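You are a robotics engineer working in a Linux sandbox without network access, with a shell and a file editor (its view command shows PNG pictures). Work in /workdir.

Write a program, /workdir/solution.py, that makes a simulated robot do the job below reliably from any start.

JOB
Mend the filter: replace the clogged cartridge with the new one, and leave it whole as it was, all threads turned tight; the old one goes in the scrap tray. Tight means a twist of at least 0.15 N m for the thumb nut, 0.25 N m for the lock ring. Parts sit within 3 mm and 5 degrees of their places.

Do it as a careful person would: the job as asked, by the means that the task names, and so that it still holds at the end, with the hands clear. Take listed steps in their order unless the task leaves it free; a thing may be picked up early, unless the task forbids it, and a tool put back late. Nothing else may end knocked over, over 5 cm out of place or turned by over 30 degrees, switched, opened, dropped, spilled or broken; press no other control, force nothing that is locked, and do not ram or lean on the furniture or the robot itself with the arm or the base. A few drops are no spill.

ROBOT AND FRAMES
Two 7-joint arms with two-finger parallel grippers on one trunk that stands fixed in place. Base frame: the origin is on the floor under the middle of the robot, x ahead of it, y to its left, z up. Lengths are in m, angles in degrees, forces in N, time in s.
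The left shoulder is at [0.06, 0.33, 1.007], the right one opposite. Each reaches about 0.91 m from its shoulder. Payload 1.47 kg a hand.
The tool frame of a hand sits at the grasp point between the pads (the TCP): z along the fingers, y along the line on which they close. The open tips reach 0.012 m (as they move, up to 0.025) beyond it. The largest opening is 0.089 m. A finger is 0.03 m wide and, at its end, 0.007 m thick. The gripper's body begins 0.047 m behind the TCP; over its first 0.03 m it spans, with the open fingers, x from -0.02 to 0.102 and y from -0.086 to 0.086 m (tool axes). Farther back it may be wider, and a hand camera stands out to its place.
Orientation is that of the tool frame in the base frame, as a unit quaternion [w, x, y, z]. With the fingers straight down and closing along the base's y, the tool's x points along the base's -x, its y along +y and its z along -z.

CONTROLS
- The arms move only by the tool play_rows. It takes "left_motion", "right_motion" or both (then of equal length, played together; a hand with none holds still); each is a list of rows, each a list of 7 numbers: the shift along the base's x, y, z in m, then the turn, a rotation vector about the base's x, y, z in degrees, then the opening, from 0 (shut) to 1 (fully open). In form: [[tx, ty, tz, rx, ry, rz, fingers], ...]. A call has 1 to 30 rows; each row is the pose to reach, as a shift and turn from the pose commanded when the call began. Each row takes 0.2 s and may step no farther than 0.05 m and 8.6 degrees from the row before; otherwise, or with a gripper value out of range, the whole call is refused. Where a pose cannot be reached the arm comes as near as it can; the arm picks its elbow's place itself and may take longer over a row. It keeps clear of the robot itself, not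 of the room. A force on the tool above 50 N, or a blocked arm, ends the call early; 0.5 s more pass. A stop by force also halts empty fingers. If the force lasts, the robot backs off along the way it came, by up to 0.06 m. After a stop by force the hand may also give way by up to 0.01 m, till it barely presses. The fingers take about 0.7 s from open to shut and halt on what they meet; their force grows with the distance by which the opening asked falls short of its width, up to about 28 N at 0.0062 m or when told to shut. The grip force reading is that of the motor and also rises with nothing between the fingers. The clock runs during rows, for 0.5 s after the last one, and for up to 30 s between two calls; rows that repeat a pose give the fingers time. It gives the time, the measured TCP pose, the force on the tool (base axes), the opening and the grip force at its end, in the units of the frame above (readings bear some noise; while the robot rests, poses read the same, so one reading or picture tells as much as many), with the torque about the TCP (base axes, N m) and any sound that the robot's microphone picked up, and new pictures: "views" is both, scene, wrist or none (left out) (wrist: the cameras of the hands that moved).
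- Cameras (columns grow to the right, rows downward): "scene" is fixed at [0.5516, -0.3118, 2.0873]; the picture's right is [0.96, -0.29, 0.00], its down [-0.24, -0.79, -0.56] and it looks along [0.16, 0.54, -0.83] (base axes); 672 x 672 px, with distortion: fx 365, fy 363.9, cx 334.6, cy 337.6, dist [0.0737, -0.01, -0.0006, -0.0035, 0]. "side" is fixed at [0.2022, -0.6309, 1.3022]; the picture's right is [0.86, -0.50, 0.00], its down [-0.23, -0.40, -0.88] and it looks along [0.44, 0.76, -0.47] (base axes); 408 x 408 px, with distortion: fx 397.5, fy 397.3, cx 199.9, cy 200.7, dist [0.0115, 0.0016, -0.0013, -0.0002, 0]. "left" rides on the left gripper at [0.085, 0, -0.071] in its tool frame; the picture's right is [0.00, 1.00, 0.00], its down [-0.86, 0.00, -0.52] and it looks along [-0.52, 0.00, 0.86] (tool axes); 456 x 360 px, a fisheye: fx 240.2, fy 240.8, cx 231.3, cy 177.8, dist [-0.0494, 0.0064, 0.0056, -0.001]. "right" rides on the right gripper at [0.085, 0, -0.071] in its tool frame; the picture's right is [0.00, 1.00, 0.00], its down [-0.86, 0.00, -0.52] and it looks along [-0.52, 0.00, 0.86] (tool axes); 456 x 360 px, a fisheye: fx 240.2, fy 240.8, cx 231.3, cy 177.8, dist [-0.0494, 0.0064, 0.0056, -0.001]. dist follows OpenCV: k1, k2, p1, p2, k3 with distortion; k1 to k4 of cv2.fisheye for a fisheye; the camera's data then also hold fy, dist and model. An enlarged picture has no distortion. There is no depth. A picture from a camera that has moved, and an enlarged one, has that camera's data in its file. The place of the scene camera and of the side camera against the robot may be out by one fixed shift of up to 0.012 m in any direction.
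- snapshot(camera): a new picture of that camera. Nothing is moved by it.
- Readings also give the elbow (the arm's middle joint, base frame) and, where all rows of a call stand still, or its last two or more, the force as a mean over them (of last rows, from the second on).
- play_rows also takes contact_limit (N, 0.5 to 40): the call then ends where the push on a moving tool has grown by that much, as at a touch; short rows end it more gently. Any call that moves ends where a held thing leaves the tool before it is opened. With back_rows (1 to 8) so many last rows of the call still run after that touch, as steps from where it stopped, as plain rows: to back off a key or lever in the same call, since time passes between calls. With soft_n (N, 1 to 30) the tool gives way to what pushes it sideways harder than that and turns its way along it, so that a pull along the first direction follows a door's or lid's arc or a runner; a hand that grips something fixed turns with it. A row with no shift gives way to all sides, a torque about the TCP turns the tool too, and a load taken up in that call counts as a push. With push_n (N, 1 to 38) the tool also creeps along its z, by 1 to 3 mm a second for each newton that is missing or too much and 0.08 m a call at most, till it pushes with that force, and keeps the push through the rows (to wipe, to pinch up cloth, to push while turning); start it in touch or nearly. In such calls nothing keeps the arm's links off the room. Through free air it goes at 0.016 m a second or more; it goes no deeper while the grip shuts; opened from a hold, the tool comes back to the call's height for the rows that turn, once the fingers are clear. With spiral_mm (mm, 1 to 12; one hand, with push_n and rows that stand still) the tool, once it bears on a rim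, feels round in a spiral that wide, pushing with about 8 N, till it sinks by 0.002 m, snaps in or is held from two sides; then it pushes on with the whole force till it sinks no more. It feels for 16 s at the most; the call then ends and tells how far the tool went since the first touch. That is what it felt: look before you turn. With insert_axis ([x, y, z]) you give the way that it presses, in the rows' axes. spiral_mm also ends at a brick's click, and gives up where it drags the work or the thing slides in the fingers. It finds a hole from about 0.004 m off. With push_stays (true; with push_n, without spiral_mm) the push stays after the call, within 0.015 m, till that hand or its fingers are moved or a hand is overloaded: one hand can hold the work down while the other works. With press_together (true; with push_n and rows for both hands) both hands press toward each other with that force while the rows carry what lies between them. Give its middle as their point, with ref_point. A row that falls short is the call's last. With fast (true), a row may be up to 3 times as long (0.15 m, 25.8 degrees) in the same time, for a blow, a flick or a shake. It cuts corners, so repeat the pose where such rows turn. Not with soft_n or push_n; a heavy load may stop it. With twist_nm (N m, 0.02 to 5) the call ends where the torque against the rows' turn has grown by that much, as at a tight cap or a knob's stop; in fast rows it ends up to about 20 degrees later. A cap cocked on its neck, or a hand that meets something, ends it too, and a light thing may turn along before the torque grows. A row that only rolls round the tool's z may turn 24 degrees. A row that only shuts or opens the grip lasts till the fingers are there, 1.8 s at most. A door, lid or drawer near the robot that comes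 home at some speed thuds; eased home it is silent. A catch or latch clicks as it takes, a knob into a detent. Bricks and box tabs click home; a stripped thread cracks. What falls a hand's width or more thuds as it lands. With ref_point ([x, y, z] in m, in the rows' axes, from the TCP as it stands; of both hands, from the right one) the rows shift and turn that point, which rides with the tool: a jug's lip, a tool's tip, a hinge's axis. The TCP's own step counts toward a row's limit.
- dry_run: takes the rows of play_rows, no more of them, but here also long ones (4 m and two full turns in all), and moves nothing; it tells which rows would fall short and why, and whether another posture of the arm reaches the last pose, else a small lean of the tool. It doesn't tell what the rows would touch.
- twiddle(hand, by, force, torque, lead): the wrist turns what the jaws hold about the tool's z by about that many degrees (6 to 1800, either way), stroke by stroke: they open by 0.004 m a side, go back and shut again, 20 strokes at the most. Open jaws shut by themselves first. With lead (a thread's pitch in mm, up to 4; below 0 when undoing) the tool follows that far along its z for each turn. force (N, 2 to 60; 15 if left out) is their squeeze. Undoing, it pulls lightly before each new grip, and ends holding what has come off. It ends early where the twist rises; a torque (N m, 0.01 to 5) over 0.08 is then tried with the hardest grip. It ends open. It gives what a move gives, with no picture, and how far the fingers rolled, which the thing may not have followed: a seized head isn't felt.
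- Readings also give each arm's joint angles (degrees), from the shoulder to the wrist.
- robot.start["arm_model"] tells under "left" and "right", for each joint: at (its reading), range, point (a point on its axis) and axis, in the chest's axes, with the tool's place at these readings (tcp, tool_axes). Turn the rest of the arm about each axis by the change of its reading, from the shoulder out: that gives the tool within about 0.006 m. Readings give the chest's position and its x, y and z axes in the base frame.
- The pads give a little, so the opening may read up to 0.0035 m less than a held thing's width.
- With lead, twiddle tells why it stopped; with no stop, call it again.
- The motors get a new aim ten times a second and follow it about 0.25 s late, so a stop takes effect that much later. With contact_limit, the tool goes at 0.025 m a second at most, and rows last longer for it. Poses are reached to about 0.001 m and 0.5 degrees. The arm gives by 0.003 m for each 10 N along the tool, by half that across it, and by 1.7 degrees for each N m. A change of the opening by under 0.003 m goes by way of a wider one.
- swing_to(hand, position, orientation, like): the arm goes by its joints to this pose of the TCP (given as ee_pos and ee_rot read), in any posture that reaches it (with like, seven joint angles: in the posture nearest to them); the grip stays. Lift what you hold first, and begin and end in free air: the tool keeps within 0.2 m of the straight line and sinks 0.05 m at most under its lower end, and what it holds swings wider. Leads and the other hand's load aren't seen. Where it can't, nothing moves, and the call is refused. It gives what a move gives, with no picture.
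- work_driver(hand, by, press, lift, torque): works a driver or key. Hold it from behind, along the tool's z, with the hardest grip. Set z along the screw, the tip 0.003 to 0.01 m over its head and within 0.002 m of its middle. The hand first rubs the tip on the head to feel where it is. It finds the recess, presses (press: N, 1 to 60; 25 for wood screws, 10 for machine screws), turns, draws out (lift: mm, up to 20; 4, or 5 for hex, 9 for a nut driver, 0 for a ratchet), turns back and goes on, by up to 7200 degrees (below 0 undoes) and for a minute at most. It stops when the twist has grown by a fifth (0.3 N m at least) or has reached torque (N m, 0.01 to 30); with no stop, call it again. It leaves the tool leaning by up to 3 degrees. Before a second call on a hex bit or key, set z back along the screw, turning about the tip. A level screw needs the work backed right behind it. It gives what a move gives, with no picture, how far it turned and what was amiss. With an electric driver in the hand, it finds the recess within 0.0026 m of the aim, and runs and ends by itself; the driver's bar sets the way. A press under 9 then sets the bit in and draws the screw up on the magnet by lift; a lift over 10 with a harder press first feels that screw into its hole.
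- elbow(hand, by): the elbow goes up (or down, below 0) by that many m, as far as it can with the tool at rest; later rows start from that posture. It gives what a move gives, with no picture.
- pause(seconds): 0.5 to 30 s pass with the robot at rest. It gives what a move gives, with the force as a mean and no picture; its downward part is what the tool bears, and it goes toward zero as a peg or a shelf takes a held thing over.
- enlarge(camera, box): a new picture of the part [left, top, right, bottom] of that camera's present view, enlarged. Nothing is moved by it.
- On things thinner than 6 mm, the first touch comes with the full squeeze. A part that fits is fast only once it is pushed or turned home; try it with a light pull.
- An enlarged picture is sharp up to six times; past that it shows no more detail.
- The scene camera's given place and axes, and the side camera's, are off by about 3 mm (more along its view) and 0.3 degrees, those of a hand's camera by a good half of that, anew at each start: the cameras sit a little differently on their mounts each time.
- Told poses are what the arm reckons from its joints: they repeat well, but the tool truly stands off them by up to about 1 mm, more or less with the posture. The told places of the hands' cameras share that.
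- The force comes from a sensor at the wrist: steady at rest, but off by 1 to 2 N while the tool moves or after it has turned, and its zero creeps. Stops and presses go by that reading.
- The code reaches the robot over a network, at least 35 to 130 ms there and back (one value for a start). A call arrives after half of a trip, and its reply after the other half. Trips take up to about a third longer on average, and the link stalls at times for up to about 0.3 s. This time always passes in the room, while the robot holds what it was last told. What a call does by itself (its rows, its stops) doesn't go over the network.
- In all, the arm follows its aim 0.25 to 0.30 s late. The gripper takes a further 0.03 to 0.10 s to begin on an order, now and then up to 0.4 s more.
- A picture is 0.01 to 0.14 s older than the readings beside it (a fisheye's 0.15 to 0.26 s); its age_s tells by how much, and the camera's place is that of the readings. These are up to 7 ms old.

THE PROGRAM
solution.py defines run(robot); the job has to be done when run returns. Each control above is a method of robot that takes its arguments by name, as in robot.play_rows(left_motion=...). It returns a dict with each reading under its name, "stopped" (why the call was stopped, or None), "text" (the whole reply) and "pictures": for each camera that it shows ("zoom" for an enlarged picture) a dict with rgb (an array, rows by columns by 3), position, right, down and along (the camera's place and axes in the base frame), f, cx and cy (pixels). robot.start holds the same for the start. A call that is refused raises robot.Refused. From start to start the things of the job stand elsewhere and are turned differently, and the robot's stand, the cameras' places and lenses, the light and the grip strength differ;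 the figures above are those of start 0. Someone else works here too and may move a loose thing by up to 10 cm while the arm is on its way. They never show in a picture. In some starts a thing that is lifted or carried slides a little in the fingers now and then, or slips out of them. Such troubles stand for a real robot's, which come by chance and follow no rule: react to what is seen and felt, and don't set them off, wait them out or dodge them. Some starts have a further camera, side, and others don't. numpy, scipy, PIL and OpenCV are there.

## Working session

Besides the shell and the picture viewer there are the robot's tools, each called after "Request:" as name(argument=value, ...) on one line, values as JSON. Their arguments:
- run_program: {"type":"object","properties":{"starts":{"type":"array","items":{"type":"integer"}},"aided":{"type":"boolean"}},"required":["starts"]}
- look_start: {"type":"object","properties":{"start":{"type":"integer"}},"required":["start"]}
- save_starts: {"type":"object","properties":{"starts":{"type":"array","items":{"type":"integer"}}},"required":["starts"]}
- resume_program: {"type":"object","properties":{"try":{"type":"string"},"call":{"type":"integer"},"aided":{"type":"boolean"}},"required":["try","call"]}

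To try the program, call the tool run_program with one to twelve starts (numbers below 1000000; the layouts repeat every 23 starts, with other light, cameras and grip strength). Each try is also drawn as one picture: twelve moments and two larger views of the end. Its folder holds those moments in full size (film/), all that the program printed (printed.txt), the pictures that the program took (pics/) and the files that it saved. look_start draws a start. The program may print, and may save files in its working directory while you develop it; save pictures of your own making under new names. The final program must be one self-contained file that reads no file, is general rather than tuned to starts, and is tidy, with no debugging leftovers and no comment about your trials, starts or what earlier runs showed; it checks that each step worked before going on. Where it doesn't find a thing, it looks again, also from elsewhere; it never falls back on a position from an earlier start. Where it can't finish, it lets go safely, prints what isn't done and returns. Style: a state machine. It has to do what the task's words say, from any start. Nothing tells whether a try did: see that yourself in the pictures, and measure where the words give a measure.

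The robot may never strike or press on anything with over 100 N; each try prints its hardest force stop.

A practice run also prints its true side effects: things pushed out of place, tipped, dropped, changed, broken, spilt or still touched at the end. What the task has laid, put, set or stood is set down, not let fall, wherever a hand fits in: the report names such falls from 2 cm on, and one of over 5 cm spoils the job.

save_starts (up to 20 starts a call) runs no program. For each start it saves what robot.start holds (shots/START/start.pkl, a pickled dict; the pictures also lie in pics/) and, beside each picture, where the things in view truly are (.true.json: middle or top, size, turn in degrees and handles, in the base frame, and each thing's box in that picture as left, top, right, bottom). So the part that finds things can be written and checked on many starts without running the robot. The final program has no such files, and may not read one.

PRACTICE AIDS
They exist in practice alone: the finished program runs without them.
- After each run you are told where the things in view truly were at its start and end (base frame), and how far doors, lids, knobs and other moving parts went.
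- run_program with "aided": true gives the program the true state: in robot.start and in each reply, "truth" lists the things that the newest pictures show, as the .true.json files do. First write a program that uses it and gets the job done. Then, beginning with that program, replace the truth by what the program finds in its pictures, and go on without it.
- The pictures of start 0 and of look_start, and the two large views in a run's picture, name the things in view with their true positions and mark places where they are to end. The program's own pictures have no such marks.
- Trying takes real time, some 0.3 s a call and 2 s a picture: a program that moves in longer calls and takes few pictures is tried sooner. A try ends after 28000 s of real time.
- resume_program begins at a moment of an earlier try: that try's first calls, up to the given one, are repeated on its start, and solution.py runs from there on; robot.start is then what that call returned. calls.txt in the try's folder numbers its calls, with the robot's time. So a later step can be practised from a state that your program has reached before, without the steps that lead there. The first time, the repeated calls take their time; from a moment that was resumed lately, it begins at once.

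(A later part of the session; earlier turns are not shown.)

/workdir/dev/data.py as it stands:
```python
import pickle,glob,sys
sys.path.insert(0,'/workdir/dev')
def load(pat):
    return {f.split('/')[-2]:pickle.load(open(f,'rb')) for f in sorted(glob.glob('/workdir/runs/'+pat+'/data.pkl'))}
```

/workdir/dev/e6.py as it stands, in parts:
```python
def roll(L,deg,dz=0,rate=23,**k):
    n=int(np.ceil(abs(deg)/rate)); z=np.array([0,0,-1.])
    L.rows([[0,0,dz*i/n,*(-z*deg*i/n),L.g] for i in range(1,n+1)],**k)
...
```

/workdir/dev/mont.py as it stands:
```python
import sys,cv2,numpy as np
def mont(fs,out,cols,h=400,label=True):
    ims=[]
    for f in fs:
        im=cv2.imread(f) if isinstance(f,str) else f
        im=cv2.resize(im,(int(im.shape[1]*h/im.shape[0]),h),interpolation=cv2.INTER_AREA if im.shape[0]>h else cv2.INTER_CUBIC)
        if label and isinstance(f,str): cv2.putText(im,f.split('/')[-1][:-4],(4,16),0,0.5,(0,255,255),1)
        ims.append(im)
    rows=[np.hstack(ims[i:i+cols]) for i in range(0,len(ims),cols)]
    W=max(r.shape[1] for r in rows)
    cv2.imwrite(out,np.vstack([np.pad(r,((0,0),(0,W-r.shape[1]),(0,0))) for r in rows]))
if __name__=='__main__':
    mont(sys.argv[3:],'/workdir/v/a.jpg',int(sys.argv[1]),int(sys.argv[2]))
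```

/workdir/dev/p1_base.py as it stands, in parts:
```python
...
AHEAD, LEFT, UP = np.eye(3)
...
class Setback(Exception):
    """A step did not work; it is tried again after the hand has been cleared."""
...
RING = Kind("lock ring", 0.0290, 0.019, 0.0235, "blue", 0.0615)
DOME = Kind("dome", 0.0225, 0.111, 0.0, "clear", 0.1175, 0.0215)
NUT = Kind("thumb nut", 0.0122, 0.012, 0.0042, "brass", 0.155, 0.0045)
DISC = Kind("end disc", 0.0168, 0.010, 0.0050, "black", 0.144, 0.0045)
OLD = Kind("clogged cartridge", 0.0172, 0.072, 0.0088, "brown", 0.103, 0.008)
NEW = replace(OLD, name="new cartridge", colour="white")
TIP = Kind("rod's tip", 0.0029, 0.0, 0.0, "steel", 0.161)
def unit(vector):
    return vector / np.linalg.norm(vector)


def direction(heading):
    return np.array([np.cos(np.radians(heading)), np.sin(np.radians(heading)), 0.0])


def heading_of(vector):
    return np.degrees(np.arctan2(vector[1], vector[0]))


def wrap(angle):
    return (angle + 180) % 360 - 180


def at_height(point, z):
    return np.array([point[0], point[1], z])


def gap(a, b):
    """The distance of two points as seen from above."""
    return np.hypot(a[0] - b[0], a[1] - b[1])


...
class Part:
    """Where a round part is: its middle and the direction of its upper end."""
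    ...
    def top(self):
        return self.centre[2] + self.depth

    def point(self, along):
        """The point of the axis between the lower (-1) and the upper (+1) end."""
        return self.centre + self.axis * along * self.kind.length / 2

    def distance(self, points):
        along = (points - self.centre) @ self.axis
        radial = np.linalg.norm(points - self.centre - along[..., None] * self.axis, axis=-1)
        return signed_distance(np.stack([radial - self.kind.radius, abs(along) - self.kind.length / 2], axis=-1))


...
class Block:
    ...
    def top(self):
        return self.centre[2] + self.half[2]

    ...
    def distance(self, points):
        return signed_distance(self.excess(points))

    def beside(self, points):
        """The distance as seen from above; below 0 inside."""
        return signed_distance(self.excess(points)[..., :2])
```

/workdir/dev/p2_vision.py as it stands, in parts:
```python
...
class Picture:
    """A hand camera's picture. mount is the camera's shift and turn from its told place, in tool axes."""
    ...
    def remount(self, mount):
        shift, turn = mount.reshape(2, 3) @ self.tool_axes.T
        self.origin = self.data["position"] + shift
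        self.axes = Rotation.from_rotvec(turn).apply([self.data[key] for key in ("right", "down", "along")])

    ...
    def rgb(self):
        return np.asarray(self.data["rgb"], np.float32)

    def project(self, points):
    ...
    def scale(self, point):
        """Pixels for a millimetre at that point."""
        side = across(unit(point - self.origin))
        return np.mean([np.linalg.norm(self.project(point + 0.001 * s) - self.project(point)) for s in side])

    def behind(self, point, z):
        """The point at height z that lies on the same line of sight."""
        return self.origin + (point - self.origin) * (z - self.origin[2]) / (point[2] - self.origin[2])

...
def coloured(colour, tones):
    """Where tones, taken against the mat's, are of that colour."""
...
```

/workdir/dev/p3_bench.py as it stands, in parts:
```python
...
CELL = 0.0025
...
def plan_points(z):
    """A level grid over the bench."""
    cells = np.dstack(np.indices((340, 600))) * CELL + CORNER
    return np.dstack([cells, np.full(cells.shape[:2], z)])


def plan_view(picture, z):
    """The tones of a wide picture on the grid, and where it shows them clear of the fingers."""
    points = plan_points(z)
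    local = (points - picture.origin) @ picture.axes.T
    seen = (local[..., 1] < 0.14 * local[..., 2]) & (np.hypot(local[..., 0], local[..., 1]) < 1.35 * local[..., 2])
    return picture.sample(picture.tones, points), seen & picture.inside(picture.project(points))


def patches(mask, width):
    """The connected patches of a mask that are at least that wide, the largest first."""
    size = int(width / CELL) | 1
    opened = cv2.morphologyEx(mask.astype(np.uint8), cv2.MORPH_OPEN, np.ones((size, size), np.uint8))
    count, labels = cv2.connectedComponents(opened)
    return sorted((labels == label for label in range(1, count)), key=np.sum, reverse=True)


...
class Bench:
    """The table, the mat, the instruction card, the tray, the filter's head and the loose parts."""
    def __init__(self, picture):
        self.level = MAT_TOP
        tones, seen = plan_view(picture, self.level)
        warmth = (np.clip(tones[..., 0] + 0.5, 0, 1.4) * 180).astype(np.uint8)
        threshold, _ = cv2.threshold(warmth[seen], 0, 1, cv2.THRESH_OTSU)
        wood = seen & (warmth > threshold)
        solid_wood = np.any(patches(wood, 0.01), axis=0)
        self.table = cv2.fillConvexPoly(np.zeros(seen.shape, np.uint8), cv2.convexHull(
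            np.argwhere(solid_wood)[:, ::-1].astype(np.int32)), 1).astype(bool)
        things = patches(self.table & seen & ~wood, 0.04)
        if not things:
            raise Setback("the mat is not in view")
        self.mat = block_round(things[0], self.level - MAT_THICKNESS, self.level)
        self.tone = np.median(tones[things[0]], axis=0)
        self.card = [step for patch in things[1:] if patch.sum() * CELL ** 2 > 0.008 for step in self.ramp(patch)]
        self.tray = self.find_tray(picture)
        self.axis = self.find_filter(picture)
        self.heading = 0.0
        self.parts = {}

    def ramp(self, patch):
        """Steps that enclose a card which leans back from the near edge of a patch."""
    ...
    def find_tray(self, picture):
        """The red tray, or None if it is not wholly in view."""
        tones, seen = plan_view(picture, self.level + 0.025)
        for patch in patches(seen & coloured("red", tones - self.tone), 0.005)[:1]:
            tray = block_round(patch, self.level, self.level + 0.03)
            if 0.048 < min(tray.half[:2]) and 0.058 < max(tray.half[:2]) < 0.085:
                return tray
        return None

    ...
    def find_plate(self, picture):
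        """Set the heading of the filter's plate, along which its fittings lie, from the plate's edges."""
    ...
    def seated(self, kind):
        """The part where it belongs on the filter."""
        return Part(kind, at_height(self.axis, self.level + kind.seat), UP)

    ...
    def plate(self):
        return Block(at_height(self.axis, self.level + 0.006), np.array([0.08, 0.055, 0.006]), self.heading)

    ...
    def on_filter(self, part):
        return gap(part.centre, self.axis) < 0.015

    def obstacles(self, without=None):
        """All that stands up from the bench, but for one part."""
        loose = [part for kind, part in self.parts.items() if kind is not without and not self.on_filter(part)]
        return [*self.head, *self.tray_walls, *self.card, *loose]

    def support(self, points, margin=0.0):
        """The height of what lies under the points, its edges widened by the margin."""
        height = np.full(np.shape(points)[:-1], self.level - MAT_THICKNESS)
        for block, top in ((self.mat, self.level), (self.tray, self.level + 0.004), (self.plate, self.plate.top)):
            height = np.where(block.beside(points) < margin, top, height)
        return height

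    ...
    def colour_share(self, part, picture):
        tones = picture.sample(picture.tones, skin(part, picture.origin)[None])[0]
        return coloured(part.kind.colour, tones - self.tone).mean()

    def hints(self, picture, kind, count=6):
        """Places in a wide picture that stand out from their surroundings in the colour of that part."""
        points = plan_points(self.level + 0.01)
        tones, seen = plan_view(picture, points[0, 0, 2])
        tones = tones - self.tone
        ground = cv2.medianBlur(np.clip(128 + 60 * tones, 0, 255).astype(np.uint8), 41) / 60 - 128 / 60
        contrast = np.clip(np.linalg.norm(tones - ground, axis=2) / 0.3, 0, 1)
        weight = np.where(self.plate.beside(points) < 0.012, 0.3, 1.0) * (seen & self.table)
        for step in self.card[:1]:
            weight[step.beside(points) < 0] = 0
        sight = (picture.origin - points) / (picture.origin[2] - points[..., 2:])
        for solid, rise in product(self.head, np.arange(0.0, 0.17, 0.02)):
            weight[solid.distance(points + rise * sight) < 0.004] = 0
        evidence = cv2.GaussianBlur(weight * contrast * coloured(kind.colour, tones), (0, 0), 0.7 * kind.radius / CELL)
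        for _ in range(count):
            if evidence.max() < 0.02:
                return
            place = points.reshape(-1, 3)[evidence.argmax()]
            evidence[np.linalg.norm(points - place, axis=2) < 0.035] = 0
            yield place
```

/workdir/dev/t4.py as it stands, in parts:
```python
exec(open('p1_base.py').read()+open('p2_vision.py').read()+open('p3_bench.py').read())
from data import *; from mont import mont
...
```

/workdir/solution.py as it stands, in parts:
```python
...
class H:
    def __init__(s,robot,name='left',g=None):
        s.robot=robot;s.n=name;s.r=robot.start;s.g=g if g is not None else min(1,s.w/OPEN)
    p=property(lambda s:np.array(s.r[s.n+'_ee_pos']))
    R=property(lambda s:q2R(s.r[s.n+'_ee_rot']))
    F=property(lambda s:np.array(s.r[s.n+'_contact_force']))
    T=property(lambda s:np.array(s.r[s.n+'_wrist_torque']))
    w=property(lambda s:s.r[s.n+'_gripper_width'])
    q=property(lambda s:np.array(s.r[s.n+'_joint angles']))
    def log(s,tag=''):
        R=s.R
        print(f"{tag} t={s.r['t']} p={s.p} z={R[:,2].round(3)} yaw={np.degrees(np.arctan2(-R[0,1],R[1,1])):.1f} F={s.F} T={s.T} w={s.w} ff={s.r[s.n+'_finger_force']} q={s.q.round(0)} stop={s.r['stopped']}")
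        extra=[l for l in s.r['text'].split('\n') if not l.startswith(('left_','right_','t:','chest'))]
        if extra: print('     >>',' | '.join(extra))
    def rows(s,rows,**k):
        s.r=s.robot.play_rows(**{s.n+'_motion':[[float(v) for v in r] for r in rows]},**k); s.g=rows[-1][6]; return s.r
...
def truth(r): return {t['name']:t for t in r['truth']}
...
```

View /workdir/v/a.jpg

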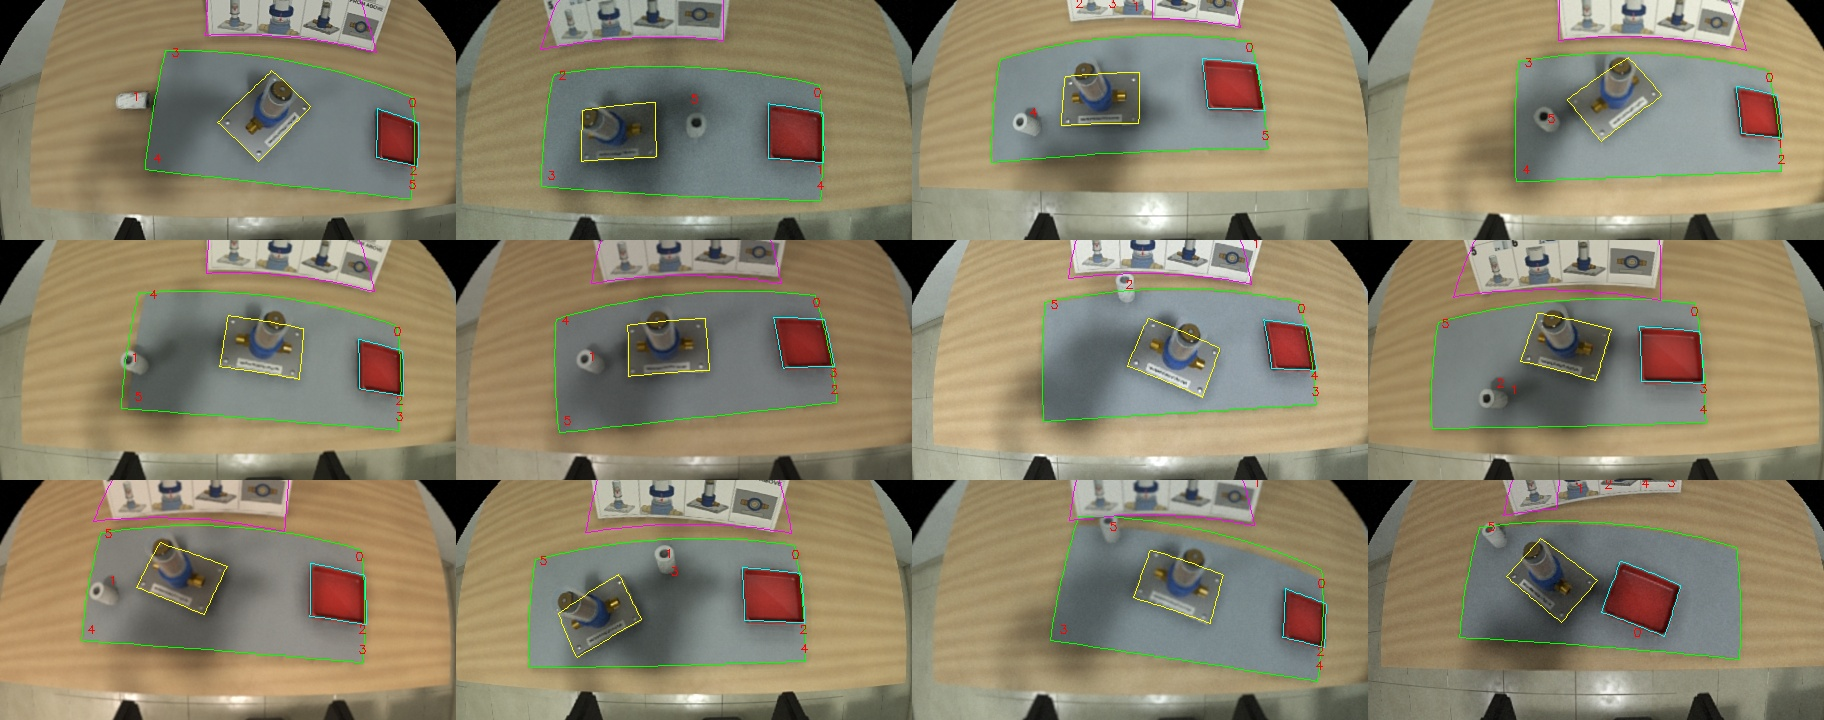

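```bash
cd /workdir/dev; python3 - <<'E'
s=open('p3_bench.py').read()
s=s.replace('''def patches(mask, width):
    """The connected patches of a mask that are at least that wide, the largest first."""
    size = int(width / CELL) | 1
    opened = cv2.morphologyEx(mask.astype(np.uint8), cv2.MORPH_OPEN, np.ones((size, size), np.uint8))
''','''def patches(mask, depth, width):
    """The connected patches of a mask that are at least that deep and wide, the largest first."""
    kernel = np.ones((int(depth / CELL) | 1, int(width / CELL) | 1), np.uint8)
    opened = cv2.morphologyEx(mask.astype(np.uint8), cv2.MORPH_OPEN, kernel)
''')
s=s.replace("patches(wood, 0.01)","patches(wood, 0.01, 0.04)")
s=s.replace('''        things = patches(self.table & seen & ~wood, 0.04)
''','''        things = patches(self.table & seen & ~solid_wood, 0.07, 0.07)
''')
s=s.replace('''        self.card = [step for patch in things[1:] if patch.sum() * CELL ** 2 > 0.008 for step in self.ramp(patch)]
''','''        behind = (self.mat.beside(plan_points(self.level)) > 0.02) & (plan_points(0)[..., 0] > self.mat.centre[0])
        self.card = [step for patch in patches(self.table & seen & behind & ~solid_wood, 0.015, 0.09)[:1]
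                     for step in self.ramp(patch)]
''')
s=s.replace('tones - self.tone), 0.005)','tones - self.tone), 0.005, 0.005)')
a=s.index('    def hints(')
s=s[:a]+'''    def hints(self, picture, kind, count=6):
        """Places in a wide picture with that part's colour and with edges that run in all directions."""
        points = plan_points(self.level)
        tones, seen = plan_view(picture, self.level)
        weight = np.where(self.plate.beside(points) < 0.015, 0.4, 1.0) * (seen & self.table)
        weight[abs(self.mat.beside(points)) < 0.008] *= 0.3
        for step in self.card[:1]:
            weight[step.beside(points) < 0.01] = 0
        sight = (picture.origin - points) / (picture.origin[2] - self.level)
        for solid, rise in [*product(self.head, np.arange(0, 0.17, 0.02)), *product(self.tray_walls, (0, 0.015, 0.03))]:
            near = np.linalg.norm(points + rise * sight - solid.centre, axis=2) < 0.09
            weight[near] *= solid.distance((points + rise * sight)[near]) > 0.006
        gx, gy = (cv2.Sobel(tones, cv2.CV_32F, *order) / 8 for order in ((1, 0), (0, 1)))
        weight = weight / ((gx * gx + gy * gy).sum(2) + 0.04 ** 2)
        blur = 0.9 * kind.radius / CELL
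        xx, xy, yy = (cv2.GaussianBlur(weight * (a * b).sum(2), (0, 0), blur) for a, b in ((gx, gx), (gx, gy), (gy, gy)))
        colour = cv2.GaussianBlur(coloured(kind.colour, tones - self.tone).astype(float), (0, 0), blur)
        evidence = (xx + yy - np.hypot(xx - yy, 2 * xy)) * np.minimum(colour, 0.25) * 4
        for _ in range(count):
            if evidence.max() < 0.015:
                return
            place = points.reshape(-1, 3)[evidence.argmax()]
            print(round(evidence.max(),3),end=' ')
            evidence[np.linalg.norm(points - place, axis=2) < 0.05] = 0
            yield place


'''
open('p3_bench.py','w').write(s)
E
python3 t4.py
```

```text
0.559 0.405 0.23 0.177 0.174 0.16 23 mat [-0. -0.] [0.647 0.273] tray [0.001 0.   ] [0.143 0.112] F [-0.02   0.008] 1 hints [29, 43, 61, 704, 260, 147] 4 0.5 1.0
0.569 0.253 0.212 0.196 0.195 0.184 24 mat [-0.002  0.003] [0.638 0.272] tray [0.    0.005] [0.133 0.11 ] F [-0.016 -0.018] -1 hints [7, 68, 185, 97, 53, 232] 4 0.3 0.6
0.541 0.302 0.186 0.178 0.146 0.145 25 mat [-0.003  0.002] [0.269 0.633] tray [-0.003  0.005] [0.112 0.131] F [-0.023 -0.012] 0 hints [23, 24, 230, 264, 185, 215] 4 0.3 0.6
0.563 0.289 0.22 0.21 0.145 0.142 26 mat [0.001 0.003] [0.273 0.641] tray [0.003 0.006] [0.138 0.11 ] F [-0.02   0.004] -1 hints [19, 36, 156, 29, 526, 517] 4 0.3 0.6
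0.537 0.379 0.291 0.239 0.216 0.195 27 mat [0.002 0.006] [0.638 0.27 ] tray [0.004 0.009] [0.137 0.11 ] F [-0.021  0.013] 2 hints [26, 34, 28, 50, 252, 167] 4 0.3 0.6
0.584 0.401 0.213 0.174 0.148 0.145 28 mat [-0.001  0.005] [0.271 0.638] tray [-0.     0.008] [0.11  0.135] F [-0.024  0.001] 1 hints [20, 36, 32, 85, 503, 216] 4 0.3 0.6
0.321 0.284 0.175 0.156 0.147 0.147 30 mat [ 0.003 -0.001] [0.275 0.644] tray [0.001 0.   ] [0.111 0.141] F [-0.02   0.009] 1 hints [16, 30, 104, 254, 411, 165] 4 0.3 0.6
0.601 0.435 0.199 0.183 0.169 0.159 32 mat [-0.002 -0.001] [0.272 0.638] tray [-0.001 -0.001] [0.13 0.11] F [-0.022 -0.01 ] 0 hints [14, 32, 270, 42, 192, 100] 4 0.3 0.7
0.509 0.23 0.178 0.163 0.159 0.158 33 mat [0.002 0.001] [0.646 0.275] tray [ 0. -0.] [0.134 0.112] F [-0.019 -0.011] 0 hints [33, 34, 42, 207, 282, 561] 4 0.3 0.7
0.642 0.349 0.343 0.21 0.209 0.175 39 mat [ 0.003 -0.002] [0.271 0.637] tray [ 0.003 -0.   ] [0.133 0.107] F [-0.008 -0.026] 3 hints [11, 39, 152, 37, 95, 78] 4 0.3 0.6
0.359 0.238 0.204 0.181 0.172 0.171 41 mat [0.008 0.002] [0.639 0.283] tray [0.003 0.007] [0.137 0.11 ] F [-0.019  0.013] 4 hints [24, 29, 506, 73, 38, 123] 4 0.3 0.7
0.371 0.332 0.242 0.218 0.215 0.206 44 mat [0.    0.001] [0.64  0.271] tray [0.001 0.001] [0.129 0.11 ] F [-0.021 -0.01 ] 0 hints [40, 34, 288, 245, 324, 251] 4 0.4 0.8
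```

View /workdir/v/a.jpg

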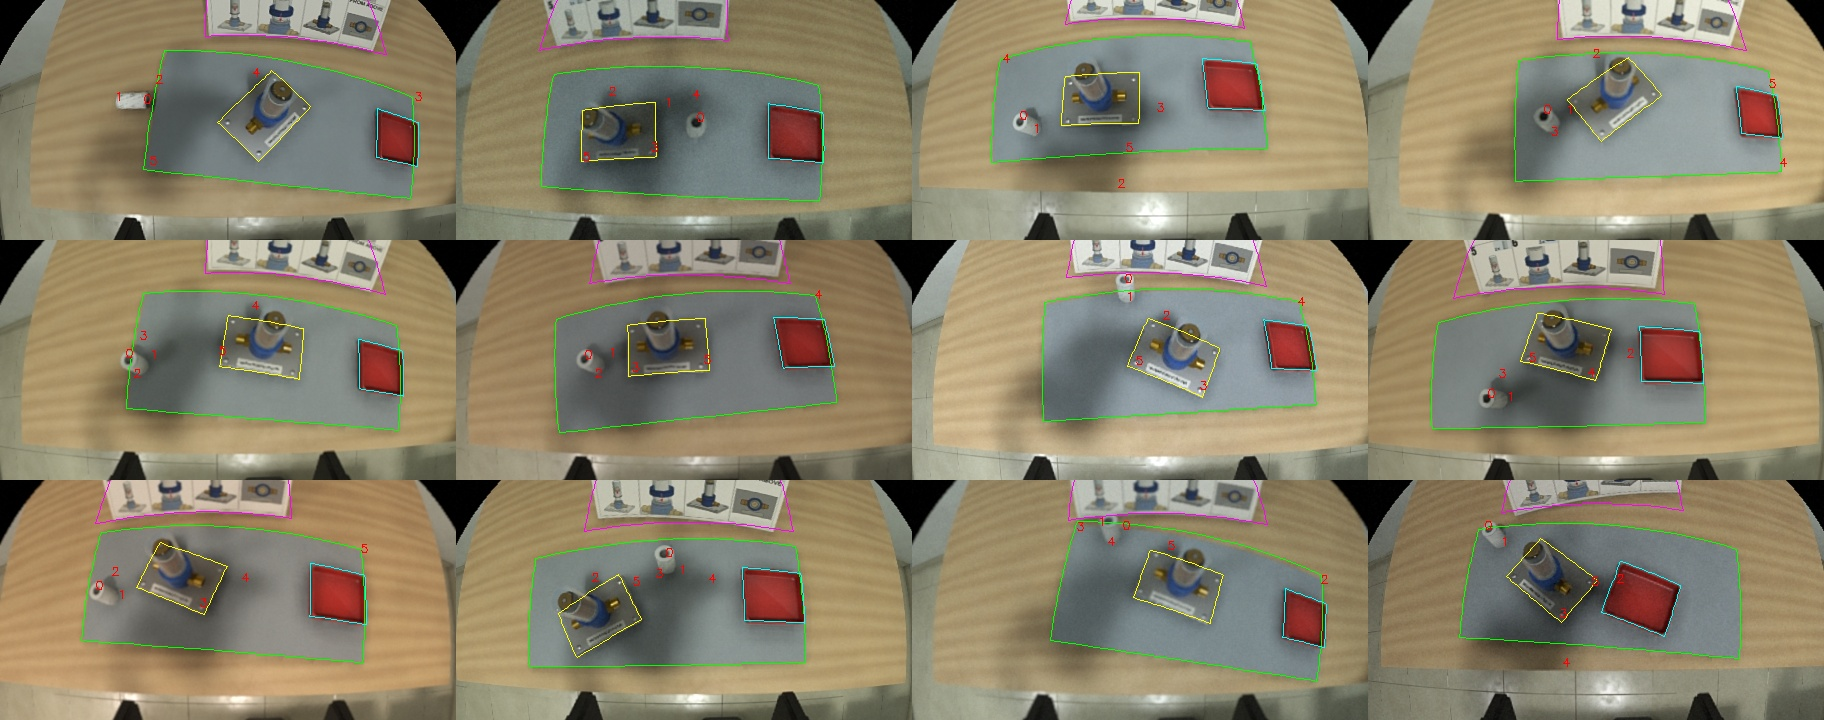

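```bash
cd /workdir; ls runs/008_start22/*.png; python3 dev/mont.py 4 420 runs/008_start22/new_over.png runs/008_start22/new_held.png runs/008_start22/isc_held.png runs/009_start22/nut_held.png runs/007_start22/rod_over.png runs/007_start22/nut_mat.png runs/007_start22/disc_mat.png runs/007_start22/disc_grip.png
```

```text
runs/008_start22/film.png
runs/008_start22/isc_held.png
runs/008_start22/new_held.png
runs/008_start22/new_over.png
runs/008_start22/nut_held.png
```

View /workdir/v/a.jpg

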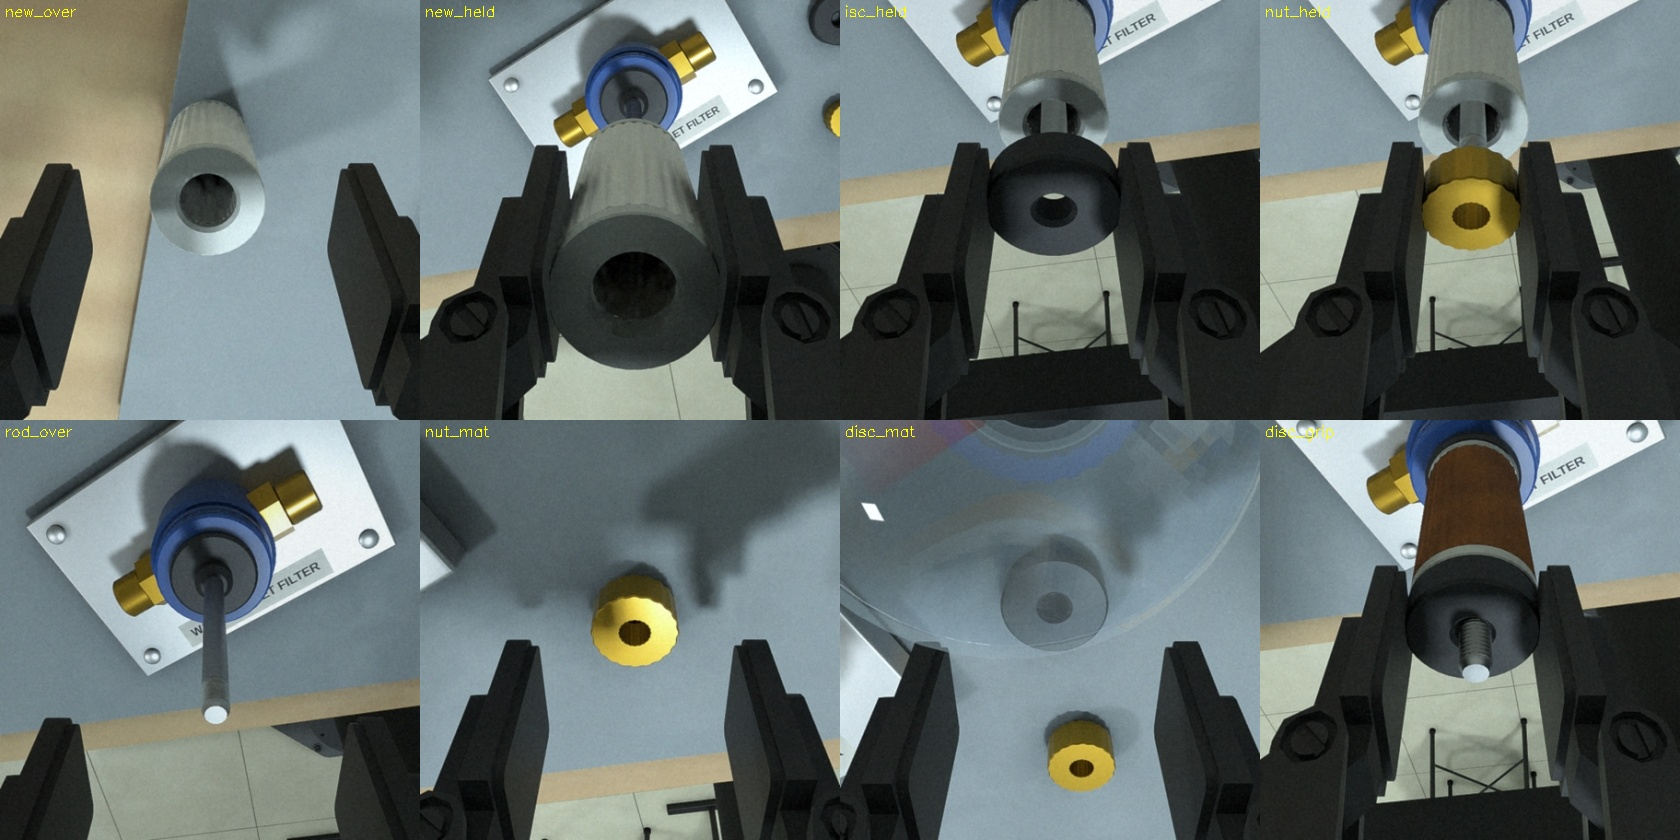

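```bash
cd /workdir/dev; sed -i '/print(round(evidence.max/d; s/+ 0.04 \*\* 2)/+ 0.05 ** 2)/' p3_bench.py
cat > p4_hand.py <<'E'
# ---------------------------------------------------------------------------------------------
# The hand
# ---------------------------------------------------------------------------------------------

FULLY_OPEN = 0.089
FINGERTIP = 0.025
PAD = 0.017


@dataclass(frozen=True)
class Pose:
    """A tool pose with a level closing line.

    At pitch 0 the fingers point level along the heading, with the camera on top. At pitch 90 they
    point down, with the camera on the heading's side.
    """
    position: np.ndarray
    heading: float
    pitch: float

    @cached_property
    def axes(self):
        level, sine, cosine = direction(self.heading), np.sin(np.radians(self.pitch)), np.cos(np.radians(self.pitch))
        x, z = sine * level + cosine * UP, cosine * level - sine * UP
        return np.column_stack([x, np.cross(z, x), z])

    def shifted(self, shift):
        return replace(self, position=self.position + shift)

    def at(self, z):
        return replace(self, position=at_height(self.position, z))

    def place(self, points):
        """Points given in tool axes, in the room."""
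        return self.position + points @ self.axes.T

    def to_room(self, part):
        return replace(part, centre=self.place(part.centre), axis=self.axes @ part.axis)

    def to_tool(self, part):
        return replace(part, centre=(part.centre - self.position) @ self.axes, axis=part.axis @ self.axes)


def pose_with(tool_point, point, heading, pitch):
    """The pose that brings a point given in tool axes to a point in the room."""
    pose = Pose(point, heading, pitch)
    return pose.shifted(-pose.axes @ tool_point)


@lru_cache
def hand_shape(opening):
    """Points on the fingers, the gripper's body, the camera and the wrist, in tool axes."""
    inner = opening / 2
    boxes = [((-0.015, 0.015), (inner, inner + 0.008), (0.0, FINGERTIP)),
             ((-0.015, 0.015), (inner, inner + 0.018), (-0.045, 0.0)),
             ((-0.020, 0.020), (0.0, max(0.052, inner + 0.042)), (-0.090, -0.045)),
             ((-0.038, 0.038), (0.0, 0.052), (-0.170, -0.080)),
             ((-0.060, -0.030), (0.0, 0.025), (-0.120, -0.075)),
             ((0.020, 0.080), (0.0, 0.015), (-0.130, -0.085)),
             ((0.068, 0.103), (0.0, 0.018), (-0.100, -0.058)),
             ((-0.055, 0.055), (0.0, 0.060), (-0.300, -0.170))]
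    points = []
    for box in boxes:
        marks = [np.linspace(low, high, min(7, 2 + int((high - low) / 0.012))) for low, high in box]
        points += [p for p in product(*marks) if any(value in ends for value, ends in zip(p, box))]
    return np.vstack([points, np.multiply(points, [1, -1, 1])])


class Hand:
    """One arm. It keeps track of the commanded pose, of which the rows are offsets, and of its load."""

    def __init__(self, robot, side):
        self.robot, self.side, self.reply = robot, side, robot.start
        self.shoulder = np.add(robot.start["chest position"], robot.start["arm_model"][side]["point"][0])
        self.opening = FULLY_OPEN
        self.mount = np.zeros(6)
        self.load = None
        self.pose = Pose(np.zeros(3), 0.0, 90.0)
        self.take_measured_pose()
        self.lens = robot.start["pictures"][side]
        self.lens_place = (self.lens["position"] - self.aim) @ self.aim_axes
        self.lens_axes = {key: self.lens[key] @ self.aim_axes for key in ("right", "down", "along")}

    def read(self, name):
        return np.array(self.reply[f"{self.side}_{name}"], float)

    @property
    def position(self):
        return self.read("ee_pos")

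    @property
    def axes(self):
        return Rotation.from_quat(np.roll(self.read("ee_rot"), -1)).as_matrix()

    @property
    def width(self):
        return float(self.read("gripper_width"))

    def outward(self, point):
        return heading_of(point - self.shoulder)

    def spare_reach(self, pose):
        """How much the arm has to spare; its wrist is behind the TCP and off the tool's axis."""
        x, y, z = (pose.place(-0.247 * UP) - self.shoulder) @ pose.axes
        return 0.649 - np.hypot(np.hypot(x, y) - 0.076, z)

    def take_measured_pose(self):
        self.aim, self.aim_axes = self.position, self.axes
        x, y, z = self.aim_axes.T
        heading = self.pose.heading + wrap(heading_of(y) + 90 - self.pose.heading)
        self.pose = Pose(self.aim, heading, np.degrees(np.arctan2(-z[2], x[2])))

    def rows(self, poses, opening):
        rows, last = [], np.zeros(3)
        for pose in poses:
            turn = Rotation.from_matrix(pose.axes @ self.aim_axes.T).as_rotvec(degrees=True)
            if np.linalg.norm(turn - last) > 180:
                turn = turn - 360 * unit(turn)
            last = turn
            rows.append([*map(float, pose.position - self.aim), *map(float, turn), opening / FULLY_OPEN])
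        return {f"{self.side}_motion": rows}

    def steps(self, waypoints, stride, turn):
        """Poses from the present one through the waypoints, with a short rest at each."""
        poses, start = [], self.pose
        for goal in waypoints:
            shift = goal.position - start.position
            swivel, tilt = goal.heading - start.heading, goal.pitch - start.pitch
            count = int(max(np.linalg.norm(shift) / stride, np.hypot(swivel, tilt) / turn)) + 1
            poses += [Pose(start.position + share * shift, start.heading + share * swivel, start.pitch + share * tilt)
                      for share in np.arange(1, count + 1) / count] + [goal]
            start = goal
        return poses

    def reaches(self, waypoints):
        """Whether the arm, from its present posture, can follow these waypoints."""
        return "fall short" not in self.robot.dry_run(**self.rows(self.steps(waypoints, 0.4, 45), self.opening))["text"]

    def play(self, poses, **limits):
        """Play poses as rows. Tells whether one of the limits (of force or twist) ended the motion."""
        for first in range(0, len(poses), 30):
            batch = poses[first:first + 30]
            self.reply = self.robot.play_rows(**self.rows(batch, self.opening), **limits)
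            stopped = self.reply["stopped"]
            if stopped or "out of reach" in self.reply["text"]:
                self.take_measured_pose()
            else:
                self.pose, self.aim, self.aim_axes = batch[-1], batch[-1].position, batch[-1].axes
                self.correct_drift()
            if self.load and ("left the tool" in (stopped or "") or self.width < self.load.kind.radius):
                raise Setback(f"the {self.load.kind.name} slipped out")
            if stopped and limits:
                return True
            if stopped or np.linalg.norm(self.aim - batch[-1].position) > 0.004:
                raise Setback(f"the {self.side} arm did not get there")
        return False

    def correct_drift(self):
        """Each landing is a little off, so the aim takes only a share of what is measured in free air."""
        if np.linalg.norm(self.read("contact_force")) < 2.5:
            self.aim = self.aim + 0.3 * (self.position - self.aim)
            error = Rotation.from_matrix(self.axes @ self.aim_axes.T).as_rotvec()
            self.aim_axes = Rotation.from_rotvec(0.3 * error).as_matrix() @ self.aim_axes

    def move(self, *waypoints, stride=0.035, turn=8.0, **limits):
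        return self.play(self.steps(waypoints, stride, turn), **limits)

    def feel(self, goal, force=4.0, stride=0.005):
        """Move gently; tells whether a touch came first."""
        return self.move(goal, stride=stride, contact_limit=force)

    def set_opening(self, opening):
        self.opening = min(opening, FULLY_OPEN)
        self.play([self.pose])

    def release(self, opening):
        self.load = None
        self.set_opening(opening)

    def swing(self, pose, posture):
        """Go by the joints, to take up the posture nearest to the given joint angles."""
        quaternion = np.roll(Rotation.from_matrix(pose.axes).as_quat(), 1)
        self.reply = self.robot.swing_to(hand=self.side, position=pose.position.tolist(),
                                         orientation=quaternion.tolist(), like=list(posture))
        self.pose, self.aim, self.aim_axes = pose, pose.position, pose.axes
        if self.reply["stopped"] or np.linalg.norm(self.position - pose.position) > 0.004:
            self.take_measured_pose()
            raise Setback(f"the {self.side} arm did not get there")

    def snapshot(self):
        return Picture(self.robot.snapshot(camera=self.side)["pictures"][self.side], self.axes, self.mount)

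    def look(self, point, radius):
        """An enlarged picture of all that is within the radius of a point."""
        told = {key: self.axes @ axis for key, axis in self.lens_axes.items()}
        wide = Picture({**self.lens, **told, "position": self.position + self.axes @ self.lens_place},
                       self.axes, self.mount)
        half = int(np.clip(1000 * radius * wide.scale(point), 30, 150))
        middle = np.clip(wide.project(point), half, np.array(wide.rgb.shape[1::-1]) - half).astype(int)
        reply = self.robot.enlarge(camera=self.side, box=[*(middle - half).tolist(), *(middle + half).tolist()])
        return Picture(reply["pictures"]["zoom"], self.axes, self.mount)

    def calibrate(self, pictures, tips):
        """Find how the camera sits, from sightings of one point at a known height. Gives that point."""
        pixels = [picture.project(tip) for picture, tip in zip(pictures, tips)]

        def misfit(values):
            misses = [values[2:5] / 0.002, values[5:] / np.radians(0.2)]
            for picture, pixel, tip in zip(pictures, pixels, tips):
                picture.remount(values[2:])
                misses.append((picture.project(at_height(values, tip[2])) - pixel) / picture.scale(tip) / 0.15)
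            return np.concatenate(misses)

        values = least_squares(misfit, np.r_[np.mean(tips, axis=0)[:2], self.mount], x_scale=0.001).x
        self.mount = values[2:]
        return at_height(values, 0.0)


E
cat > p5_job.py <<'E'
# ---------------------------------------------------------------------------------------------
# Finding, taking and setting down parts
# ---------------------------------------------------------------------------------------------

OVERVIEWS = [Pose(np.array(place), 0.0, 60.0) for place in
             ([0.53, 0.18, 1.12], [0.58, 0.42, 1.12], [0.56, -0.05, 1.12], [0.42, 0.18, 1.16])]
OVER_HAND = (15, -20, 0, 100, 0, 50, 15)
FROM_THE_SIDE = (82, 101, -67, 138, 18, -59, 88)
RIGHT_REST = np.array([0.30, -0.42, 1.15])
UPRIGHT = 8.0
RING_HANG = 0.0105


def clear_opening(kind):
    return 2 * kind.radius + (0.016 if kind.flat else 0.022)


def ring_of(dome, hang=0.0):
    """The lock ring round the dome's mouth."""
    return Part(RING, dome.point(-1) + (RING.length / 2 - hang) * dome.axis, dome.axis)


class Worker:
    """The skills of one hand at the bench."""

    def __init__(self, hand, bench):
        self.hand, self.bench = hand, bench

    def room(self, pose, opening, without=None):
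        """The least distance of the hand from all that stands on the bench; -1 if it is too low."""
        points = pose.place(hand_shape(opening))
        low = points[points[:, 2] < self.bench.level + 0.02]
        if (low[:, 2] < self.bench.support(low, 0.003) + 0.001).any():
            return -1.0
        return min(solid.distance(points[points[:, 2] < solid.top + 0.03]).min(initial=1.0)
                   for solid in self.bench.obstacles(without))

    def over(self, pose):
        """The pose raised so that hand and load pass over the filter."""
        lowest = pose.place(hand_shape(0.0))[:, 2].min()
        if self.hand.load:
            load = pose.to_room(self.hand.load)
            lowest = min(lowest, load.centre[2] - load.depth - 0.005 - RING_HANG * (load.kind is DOME))
        return pose.shifted(UP * max(0.0, self.bench.seated(DOME).top + 0.012 - lowest))

    def route(self, goal):
        """Up, across and down; or straight on, if the goal is next to the hand."""
        start = self.hand.pose
        if gap(start.position, goal.position) < 0.02 and np.abs(start.axes - goal.axes).max() < 0.2:
            return [goal]
        return [self.over(start), self.over(goal), goal]

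    def choose(self, options, opening, without):
        """Of (cost, pose) pairs, the handiest pose that is in reach and clear of all things."""
        ranked = []
        for cost, pose in options:
            spare = min(self.hand.spare_reach(pose), self.hand.spare_reach(self.over(pose)))
            room = self.room(pose, opening, without) if spare > 0.004 else -1.0
            if room > 0.003:
                sideways = abs(pose.heading - self.hand.outward(pose.position)) / 150
                ranked.append((cost + sideways + 100 * max(0.0, 0.03 - room) + 30 * max(0.0, 0.03 - spare), pose))
        ranked.sort(key=lambda pair: pair[0])
        return next((pose for _, pose in ranked[:10] if self.hand.reaches(self.route(pose))), None)

    def overview(self, pose=OVERVIEWS[0]):
        self.hand.move(self.over(self.hand.pose), self.over(self.hand.pose).at(1.03))
        self.hand.swing(pose, OVER_HAND)
        return self.hand.snapshot()

    def recognise(self, kind, picture, place):
        """The part near that place, standing or lying; its score falls if its colour is wrong."""
        axes = [UP, *(direction(heading) for heading in range(0, 180, 15))]
        guesses = [self.bench.resting(kind, place, axis) for axis in axes]
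        guesses = [replace(guess, centre=picture.behind(place, guess.centre[2])) for guess in guesses]
        part = locate(guesses, picture, 0.02 + kind.length / 3)
        part.score *= min(1.0, self.bench.colour_share(part, picture) / 0.4)
        return part

    def search(self, kind):
        """Look over the bench for a part, from several places if need be."""
        for pose in OVERVIEWS:
            picture, best = self.overview(pose), None
            self.bench.tray = self.bench.find_tray(picture) or self.bench.tray
            for place in self.bench.hints(picture, kind):
                part = self.recognise(kind, self.hand.look(place, 0.05 + kind.length / 2), place)
                best = max(best or part, part, key=lambda candidate: candidate.score)
                if best.score > 0.55:
                    break
            if best and best.score > 0.33:
                self.bench.parts[kind] = best
                return best
        raise Setback(f"the {kind.name} is nowhere to be seen")

    def sight(self, part):
        """Look closely at a part and note where it is. Gives None, and forgets it, if it is not there."""
        mark = ring_of(part) if part.kind is DOME else part
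        found = locate([mark], self.hand.look(mark.centre, mark.kind.radius + mark.kind.length / 4 + 0.025), 0.015)
        if found.score < 0.3:
            self.bench.parts.pop(part.kind, None)
            return None
        self.bench.parts[part.kind] = replace(part, centre=part.centre + found.centre - mark.centre, axis=found.axis)
        return self.bench.parts[part.kind]

    def grip_on(self, part, heading, pitch):
        """The pose in which the pads meet the part, with the fingertips clear of what it rests on."""
        kind = part.kind
        axis = part.axis if part.tilt < 60 or part.axis @ direction(heading) > 0 else -part.axis
        corner = 0.009 * np.sign(pitch - 90) if kind.flat else 0.0
        pose = pose_with(np.array([corner, 0.0, PAD]), part.centre + kind.hold * axis, heading, pitch)
        tips = pose.place(hand_shape(clear_opening(kind)))
        tips = tips[np.argsort(tips[:, 2])[:12]]
        return pose.shifted(UP * max(0.0, (self.bench.support(tips, 0.003) + 0.0015 - tips[:, 2]).max()))

    def grips(self, part):
        """The ways to take a loose part, with their costs; a lying one is best taken so that it can be stood up."""
        outward = self.hand.outward(part.centre)
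        if part.tilt < UPRIGHT:
            headings = outward + np.arange(-135, 136, 15)
            costs = {90: 0.0, 75: 4.0, 60: 5.0} if part.kind.flat else {70: 0.0, 55: 0.5, 45: 1.0, 90: 0.5}
        else:
            headings = [outward + wrap(heading_of(part.axis) + half - outward) for half in (0, 180)]
            costs = {120: 0.0, 110: 0.5, 100: 5.0, 90: 5.0, 70: 5.0, 50: 5.5}
        return [(cost, self.grip_on(part, heading, pitch)) for heading in headings for pitch, cost in costs.items()]

    def take(self, part, grip):
        """From above it, lower the open fingers round a part and shut them."""
        hand, kind = self.hand, part.kind
        hand.set_opening(clear_opening(kind))
        touched = hand.feel(grip) and hand.position[2] > grip.position[2] + 0.003
        if not touched:
            hand.set_opening(0.0)
        if touched or abs(hand.width - 2 * kind.radius + 0.001) > 0.004:
            self.bench.parts.pop(kind, None)
            hand.set_opening(clear_opening(kind))
            raise Setback(f"the fingers missed the {kind.name}")
        load = hand.pose.to_tool(part)
        hand.load = replace(load, centre=load.centre * [1, 0, 1], axis=unit(load.axis * [1, 0, 1]))
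        self.bench.parts.pop(kind, None)

    def pick(self, kind):
        """Take a part from where it is, after a close look unless it is on the filter."""
        hand, bench = self.hand, self.bench
        for _ in range(4):
            part = bench.parts.get(kind) or self.search(kind)
            if bench.on_filter(part):
                part = replace(part, centre=at_height(bench.axis, part.centre[2]))
                grip = self.grip_on(part, hand.outward(part.centre), 90 if kind.flat else 50 if kind is OLD else 70)
                hand.move(*self.route(self.over(grip)))
                return self.take(part, grip)
            grip = self.choose(self.grips(part), clear_opening(kind), kind)
            if grip is None:
                bench.parts.pop(kind)
                raise Setback(f"the {kind.name} cannot be reached")
            hand.set_opening(clear_opening(kind))
            hand.move(*self.route(grip.shifted(0.055 * UP)))
            seen = self.sight(part)
            if seen and gap(seen.centre, part.centre) < 0.012:
                swivel = wrap(heading_of(seen.axis) - heading_of(part.axis)) if part.tilt > UPRIGHT else 0.0
                grip = self.grip_on(seen, grip.heading + swivel, grip.pitch)
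                hand.move(grip.shifted(0.055 * UP))
                return self.take(seen, grip)
        raise Setback(f"the {kind.name} keeps eluding the hand")

    def lift(self):
        """Raise the load, at first gently, in case something holds it."""
        if self.hand.feel(self.hand.pose.shifted(0.015 * UP), force=9.0):
            kind = self.hand.load.kind
            self.bench.parts[kind] = self.hand.pose.to_room(self.hand.load)
            self.hand.release(clear_opening(kind))
            raise Setback(f"the {kind.name} does not come free")
        self.hand.move(self.over(self.hand.pose), stride=0.025)

    def setting(self, place, heading, pitch):
        """The pose that has the load resting at that place, or as near to resting as the fingers let it."""
        load = self.hand.load
        resting = self.bench.resting(load.kind, place, Pose(place, heading, pitch).axes @ load.axis)
        pose = pose_with(load.centre, resting.centre, heading, pitch)
        floor = resting.centre[2] - resting.depth
        return pose.shifted(UP * max(0.0, floor + 0.0012 - pose.place(hand_shape(0.0))[:, 2].min()))

    def parking_places(self):
        """Free places on the mat, with their costs: best are those near the filter but clear of all things."""
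        bench = self.bench
        places = plan_points(bench.level + 0.005)[::8, ::8].reshape(-1, 3)
        places = places[(bench.mat.beside(places) < -0.035) & (bench.tray.beside(places) > 0.04)]
        room = np.min([solid.distance(places) for solid in bench.obstacles()], axis=0)
        plate, edge = bench.plate.beside(places), -bench.mat.beside(places)
        far = np.linalg.norm((places - self.hand.shoulder)[:, :2], axis=1)
        costs = (30 * np.maximum(0, 0.1 - room) + 30 * np.maximum(0, 0.06 - edge) + 30 * np.maximum(0, 0.06 - plate)
                 + 40 * np.maximum(0, far - 0.64) + 3 * np.linalg.norm(places - bench.axis, axis=1))
        return [(costs[i], places[i]) for i in np.argsort(costs) if room[i] > 0.04 and plate[i] > 0.035][:40]

    def set_down(self, pose):
        """Lower the load till it rests, let go, and look that it stayed."""
        hand, kind = self.hand, self.hand.load.kind
        hand.move(*self.route(pose.shifted(0.03 * UP)))
        hand.feel(pose.shifted(-0.012 * UP), force=3.0, stride=0.003)
        part = pose.to_room(hand.load)
        hand.release(clear_opening(kind))
        hand.move(pose.shifted(0.055 * UP), stride=0.02)
        axis = UP if part.tilt < (50 if kind.flat else 15) else part.axis
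        self.sight(self.bench.resting(kind, part.centre, axis))

    def park(self):
        """Set the load down on the mat: upright if the grip allows it, else lying so that the next grip does."""
        hand, load = self.hand, self.hand.load
        axis = load.axis if load.axis[0] > 0 else -load.axis
        hand.load = replace(load, axis=axis)
        upright_pitch = np.degrees(np.arctan2(-axis[2], axis[0]))
        pitch = max(upright_pitch, 45.0 if load.kind.flat else 27.0)
        swivels = (-135, -90, -45, 0, 45, 90, 135)
        if pitch - upright_pitch > (46 if load.kind.flat else 9):
            pitch, swivels = hand.pose.pitch, (-110, -70, 70, 110)
        pose = self.choose([(cost, self.setting(place, hand.outward(place) + swivel, pitch))
                            for cost, place in self.parking_places() for swivel in swivels],
                           clear_opening(load.kind), None)
        if pose is None:
            raise Setback(f"there is no room for the {load.kind.name}")
        self.set_down(pose)

    def scrap(self):
        """Set the load down in the tray, after a fresh look at where that is."""
        hand, bench = self.hand, self.bench
        outward = hand.outward(bench.tray.centre)
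        hand.move(*self.route(self.over(Pose(bench.tray.centre - 0.14 * direction(outward), outward, hand.pose.pitch))))
        bench.tray = bench.find_tray(hand.snapshot()) or bench.tray
        outward = hand.outward(bench.tray.centre)
        pose = self.choose([(40 * short, self.setting(bench.tray.centre - short * direction(outward), outward + swivel,
                                                      hand.pose.pitch))
                            for short in (0.0, 0.012, 0.024) for swivel in range(-90, 91, 15)], clear_opening(OLD), None)
        if pose is None:
            return self.park()
        self.set_down(pose)

    def find_axis(self, picture):
        """Note where the rod is; the mat may have crept."""
        tip = locate([self.bench.seated(TIP)], picture, 0.005)
        if tip.score > 0.55:
            self.bench.axis = at_height(tip.centre, 0.0)

    def measure_load(self, picture, hang):
        """The load, in tool axes, as a picture shows it; the dome is told by its ring."""
        pose = self.hand.pose
        load = pose.to_room(self.hand.load)
        load.centre += self.hand.position - pose.position
        mark = ring_of(load, hang) if load.kind is DOME else load
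        found = locate([mark], picture, 0.006)
        return replace(self.hand.load, centre=self.hand.load.centre + (found.centre - mark.centre) @ pose.axes,
                       score=found.score)

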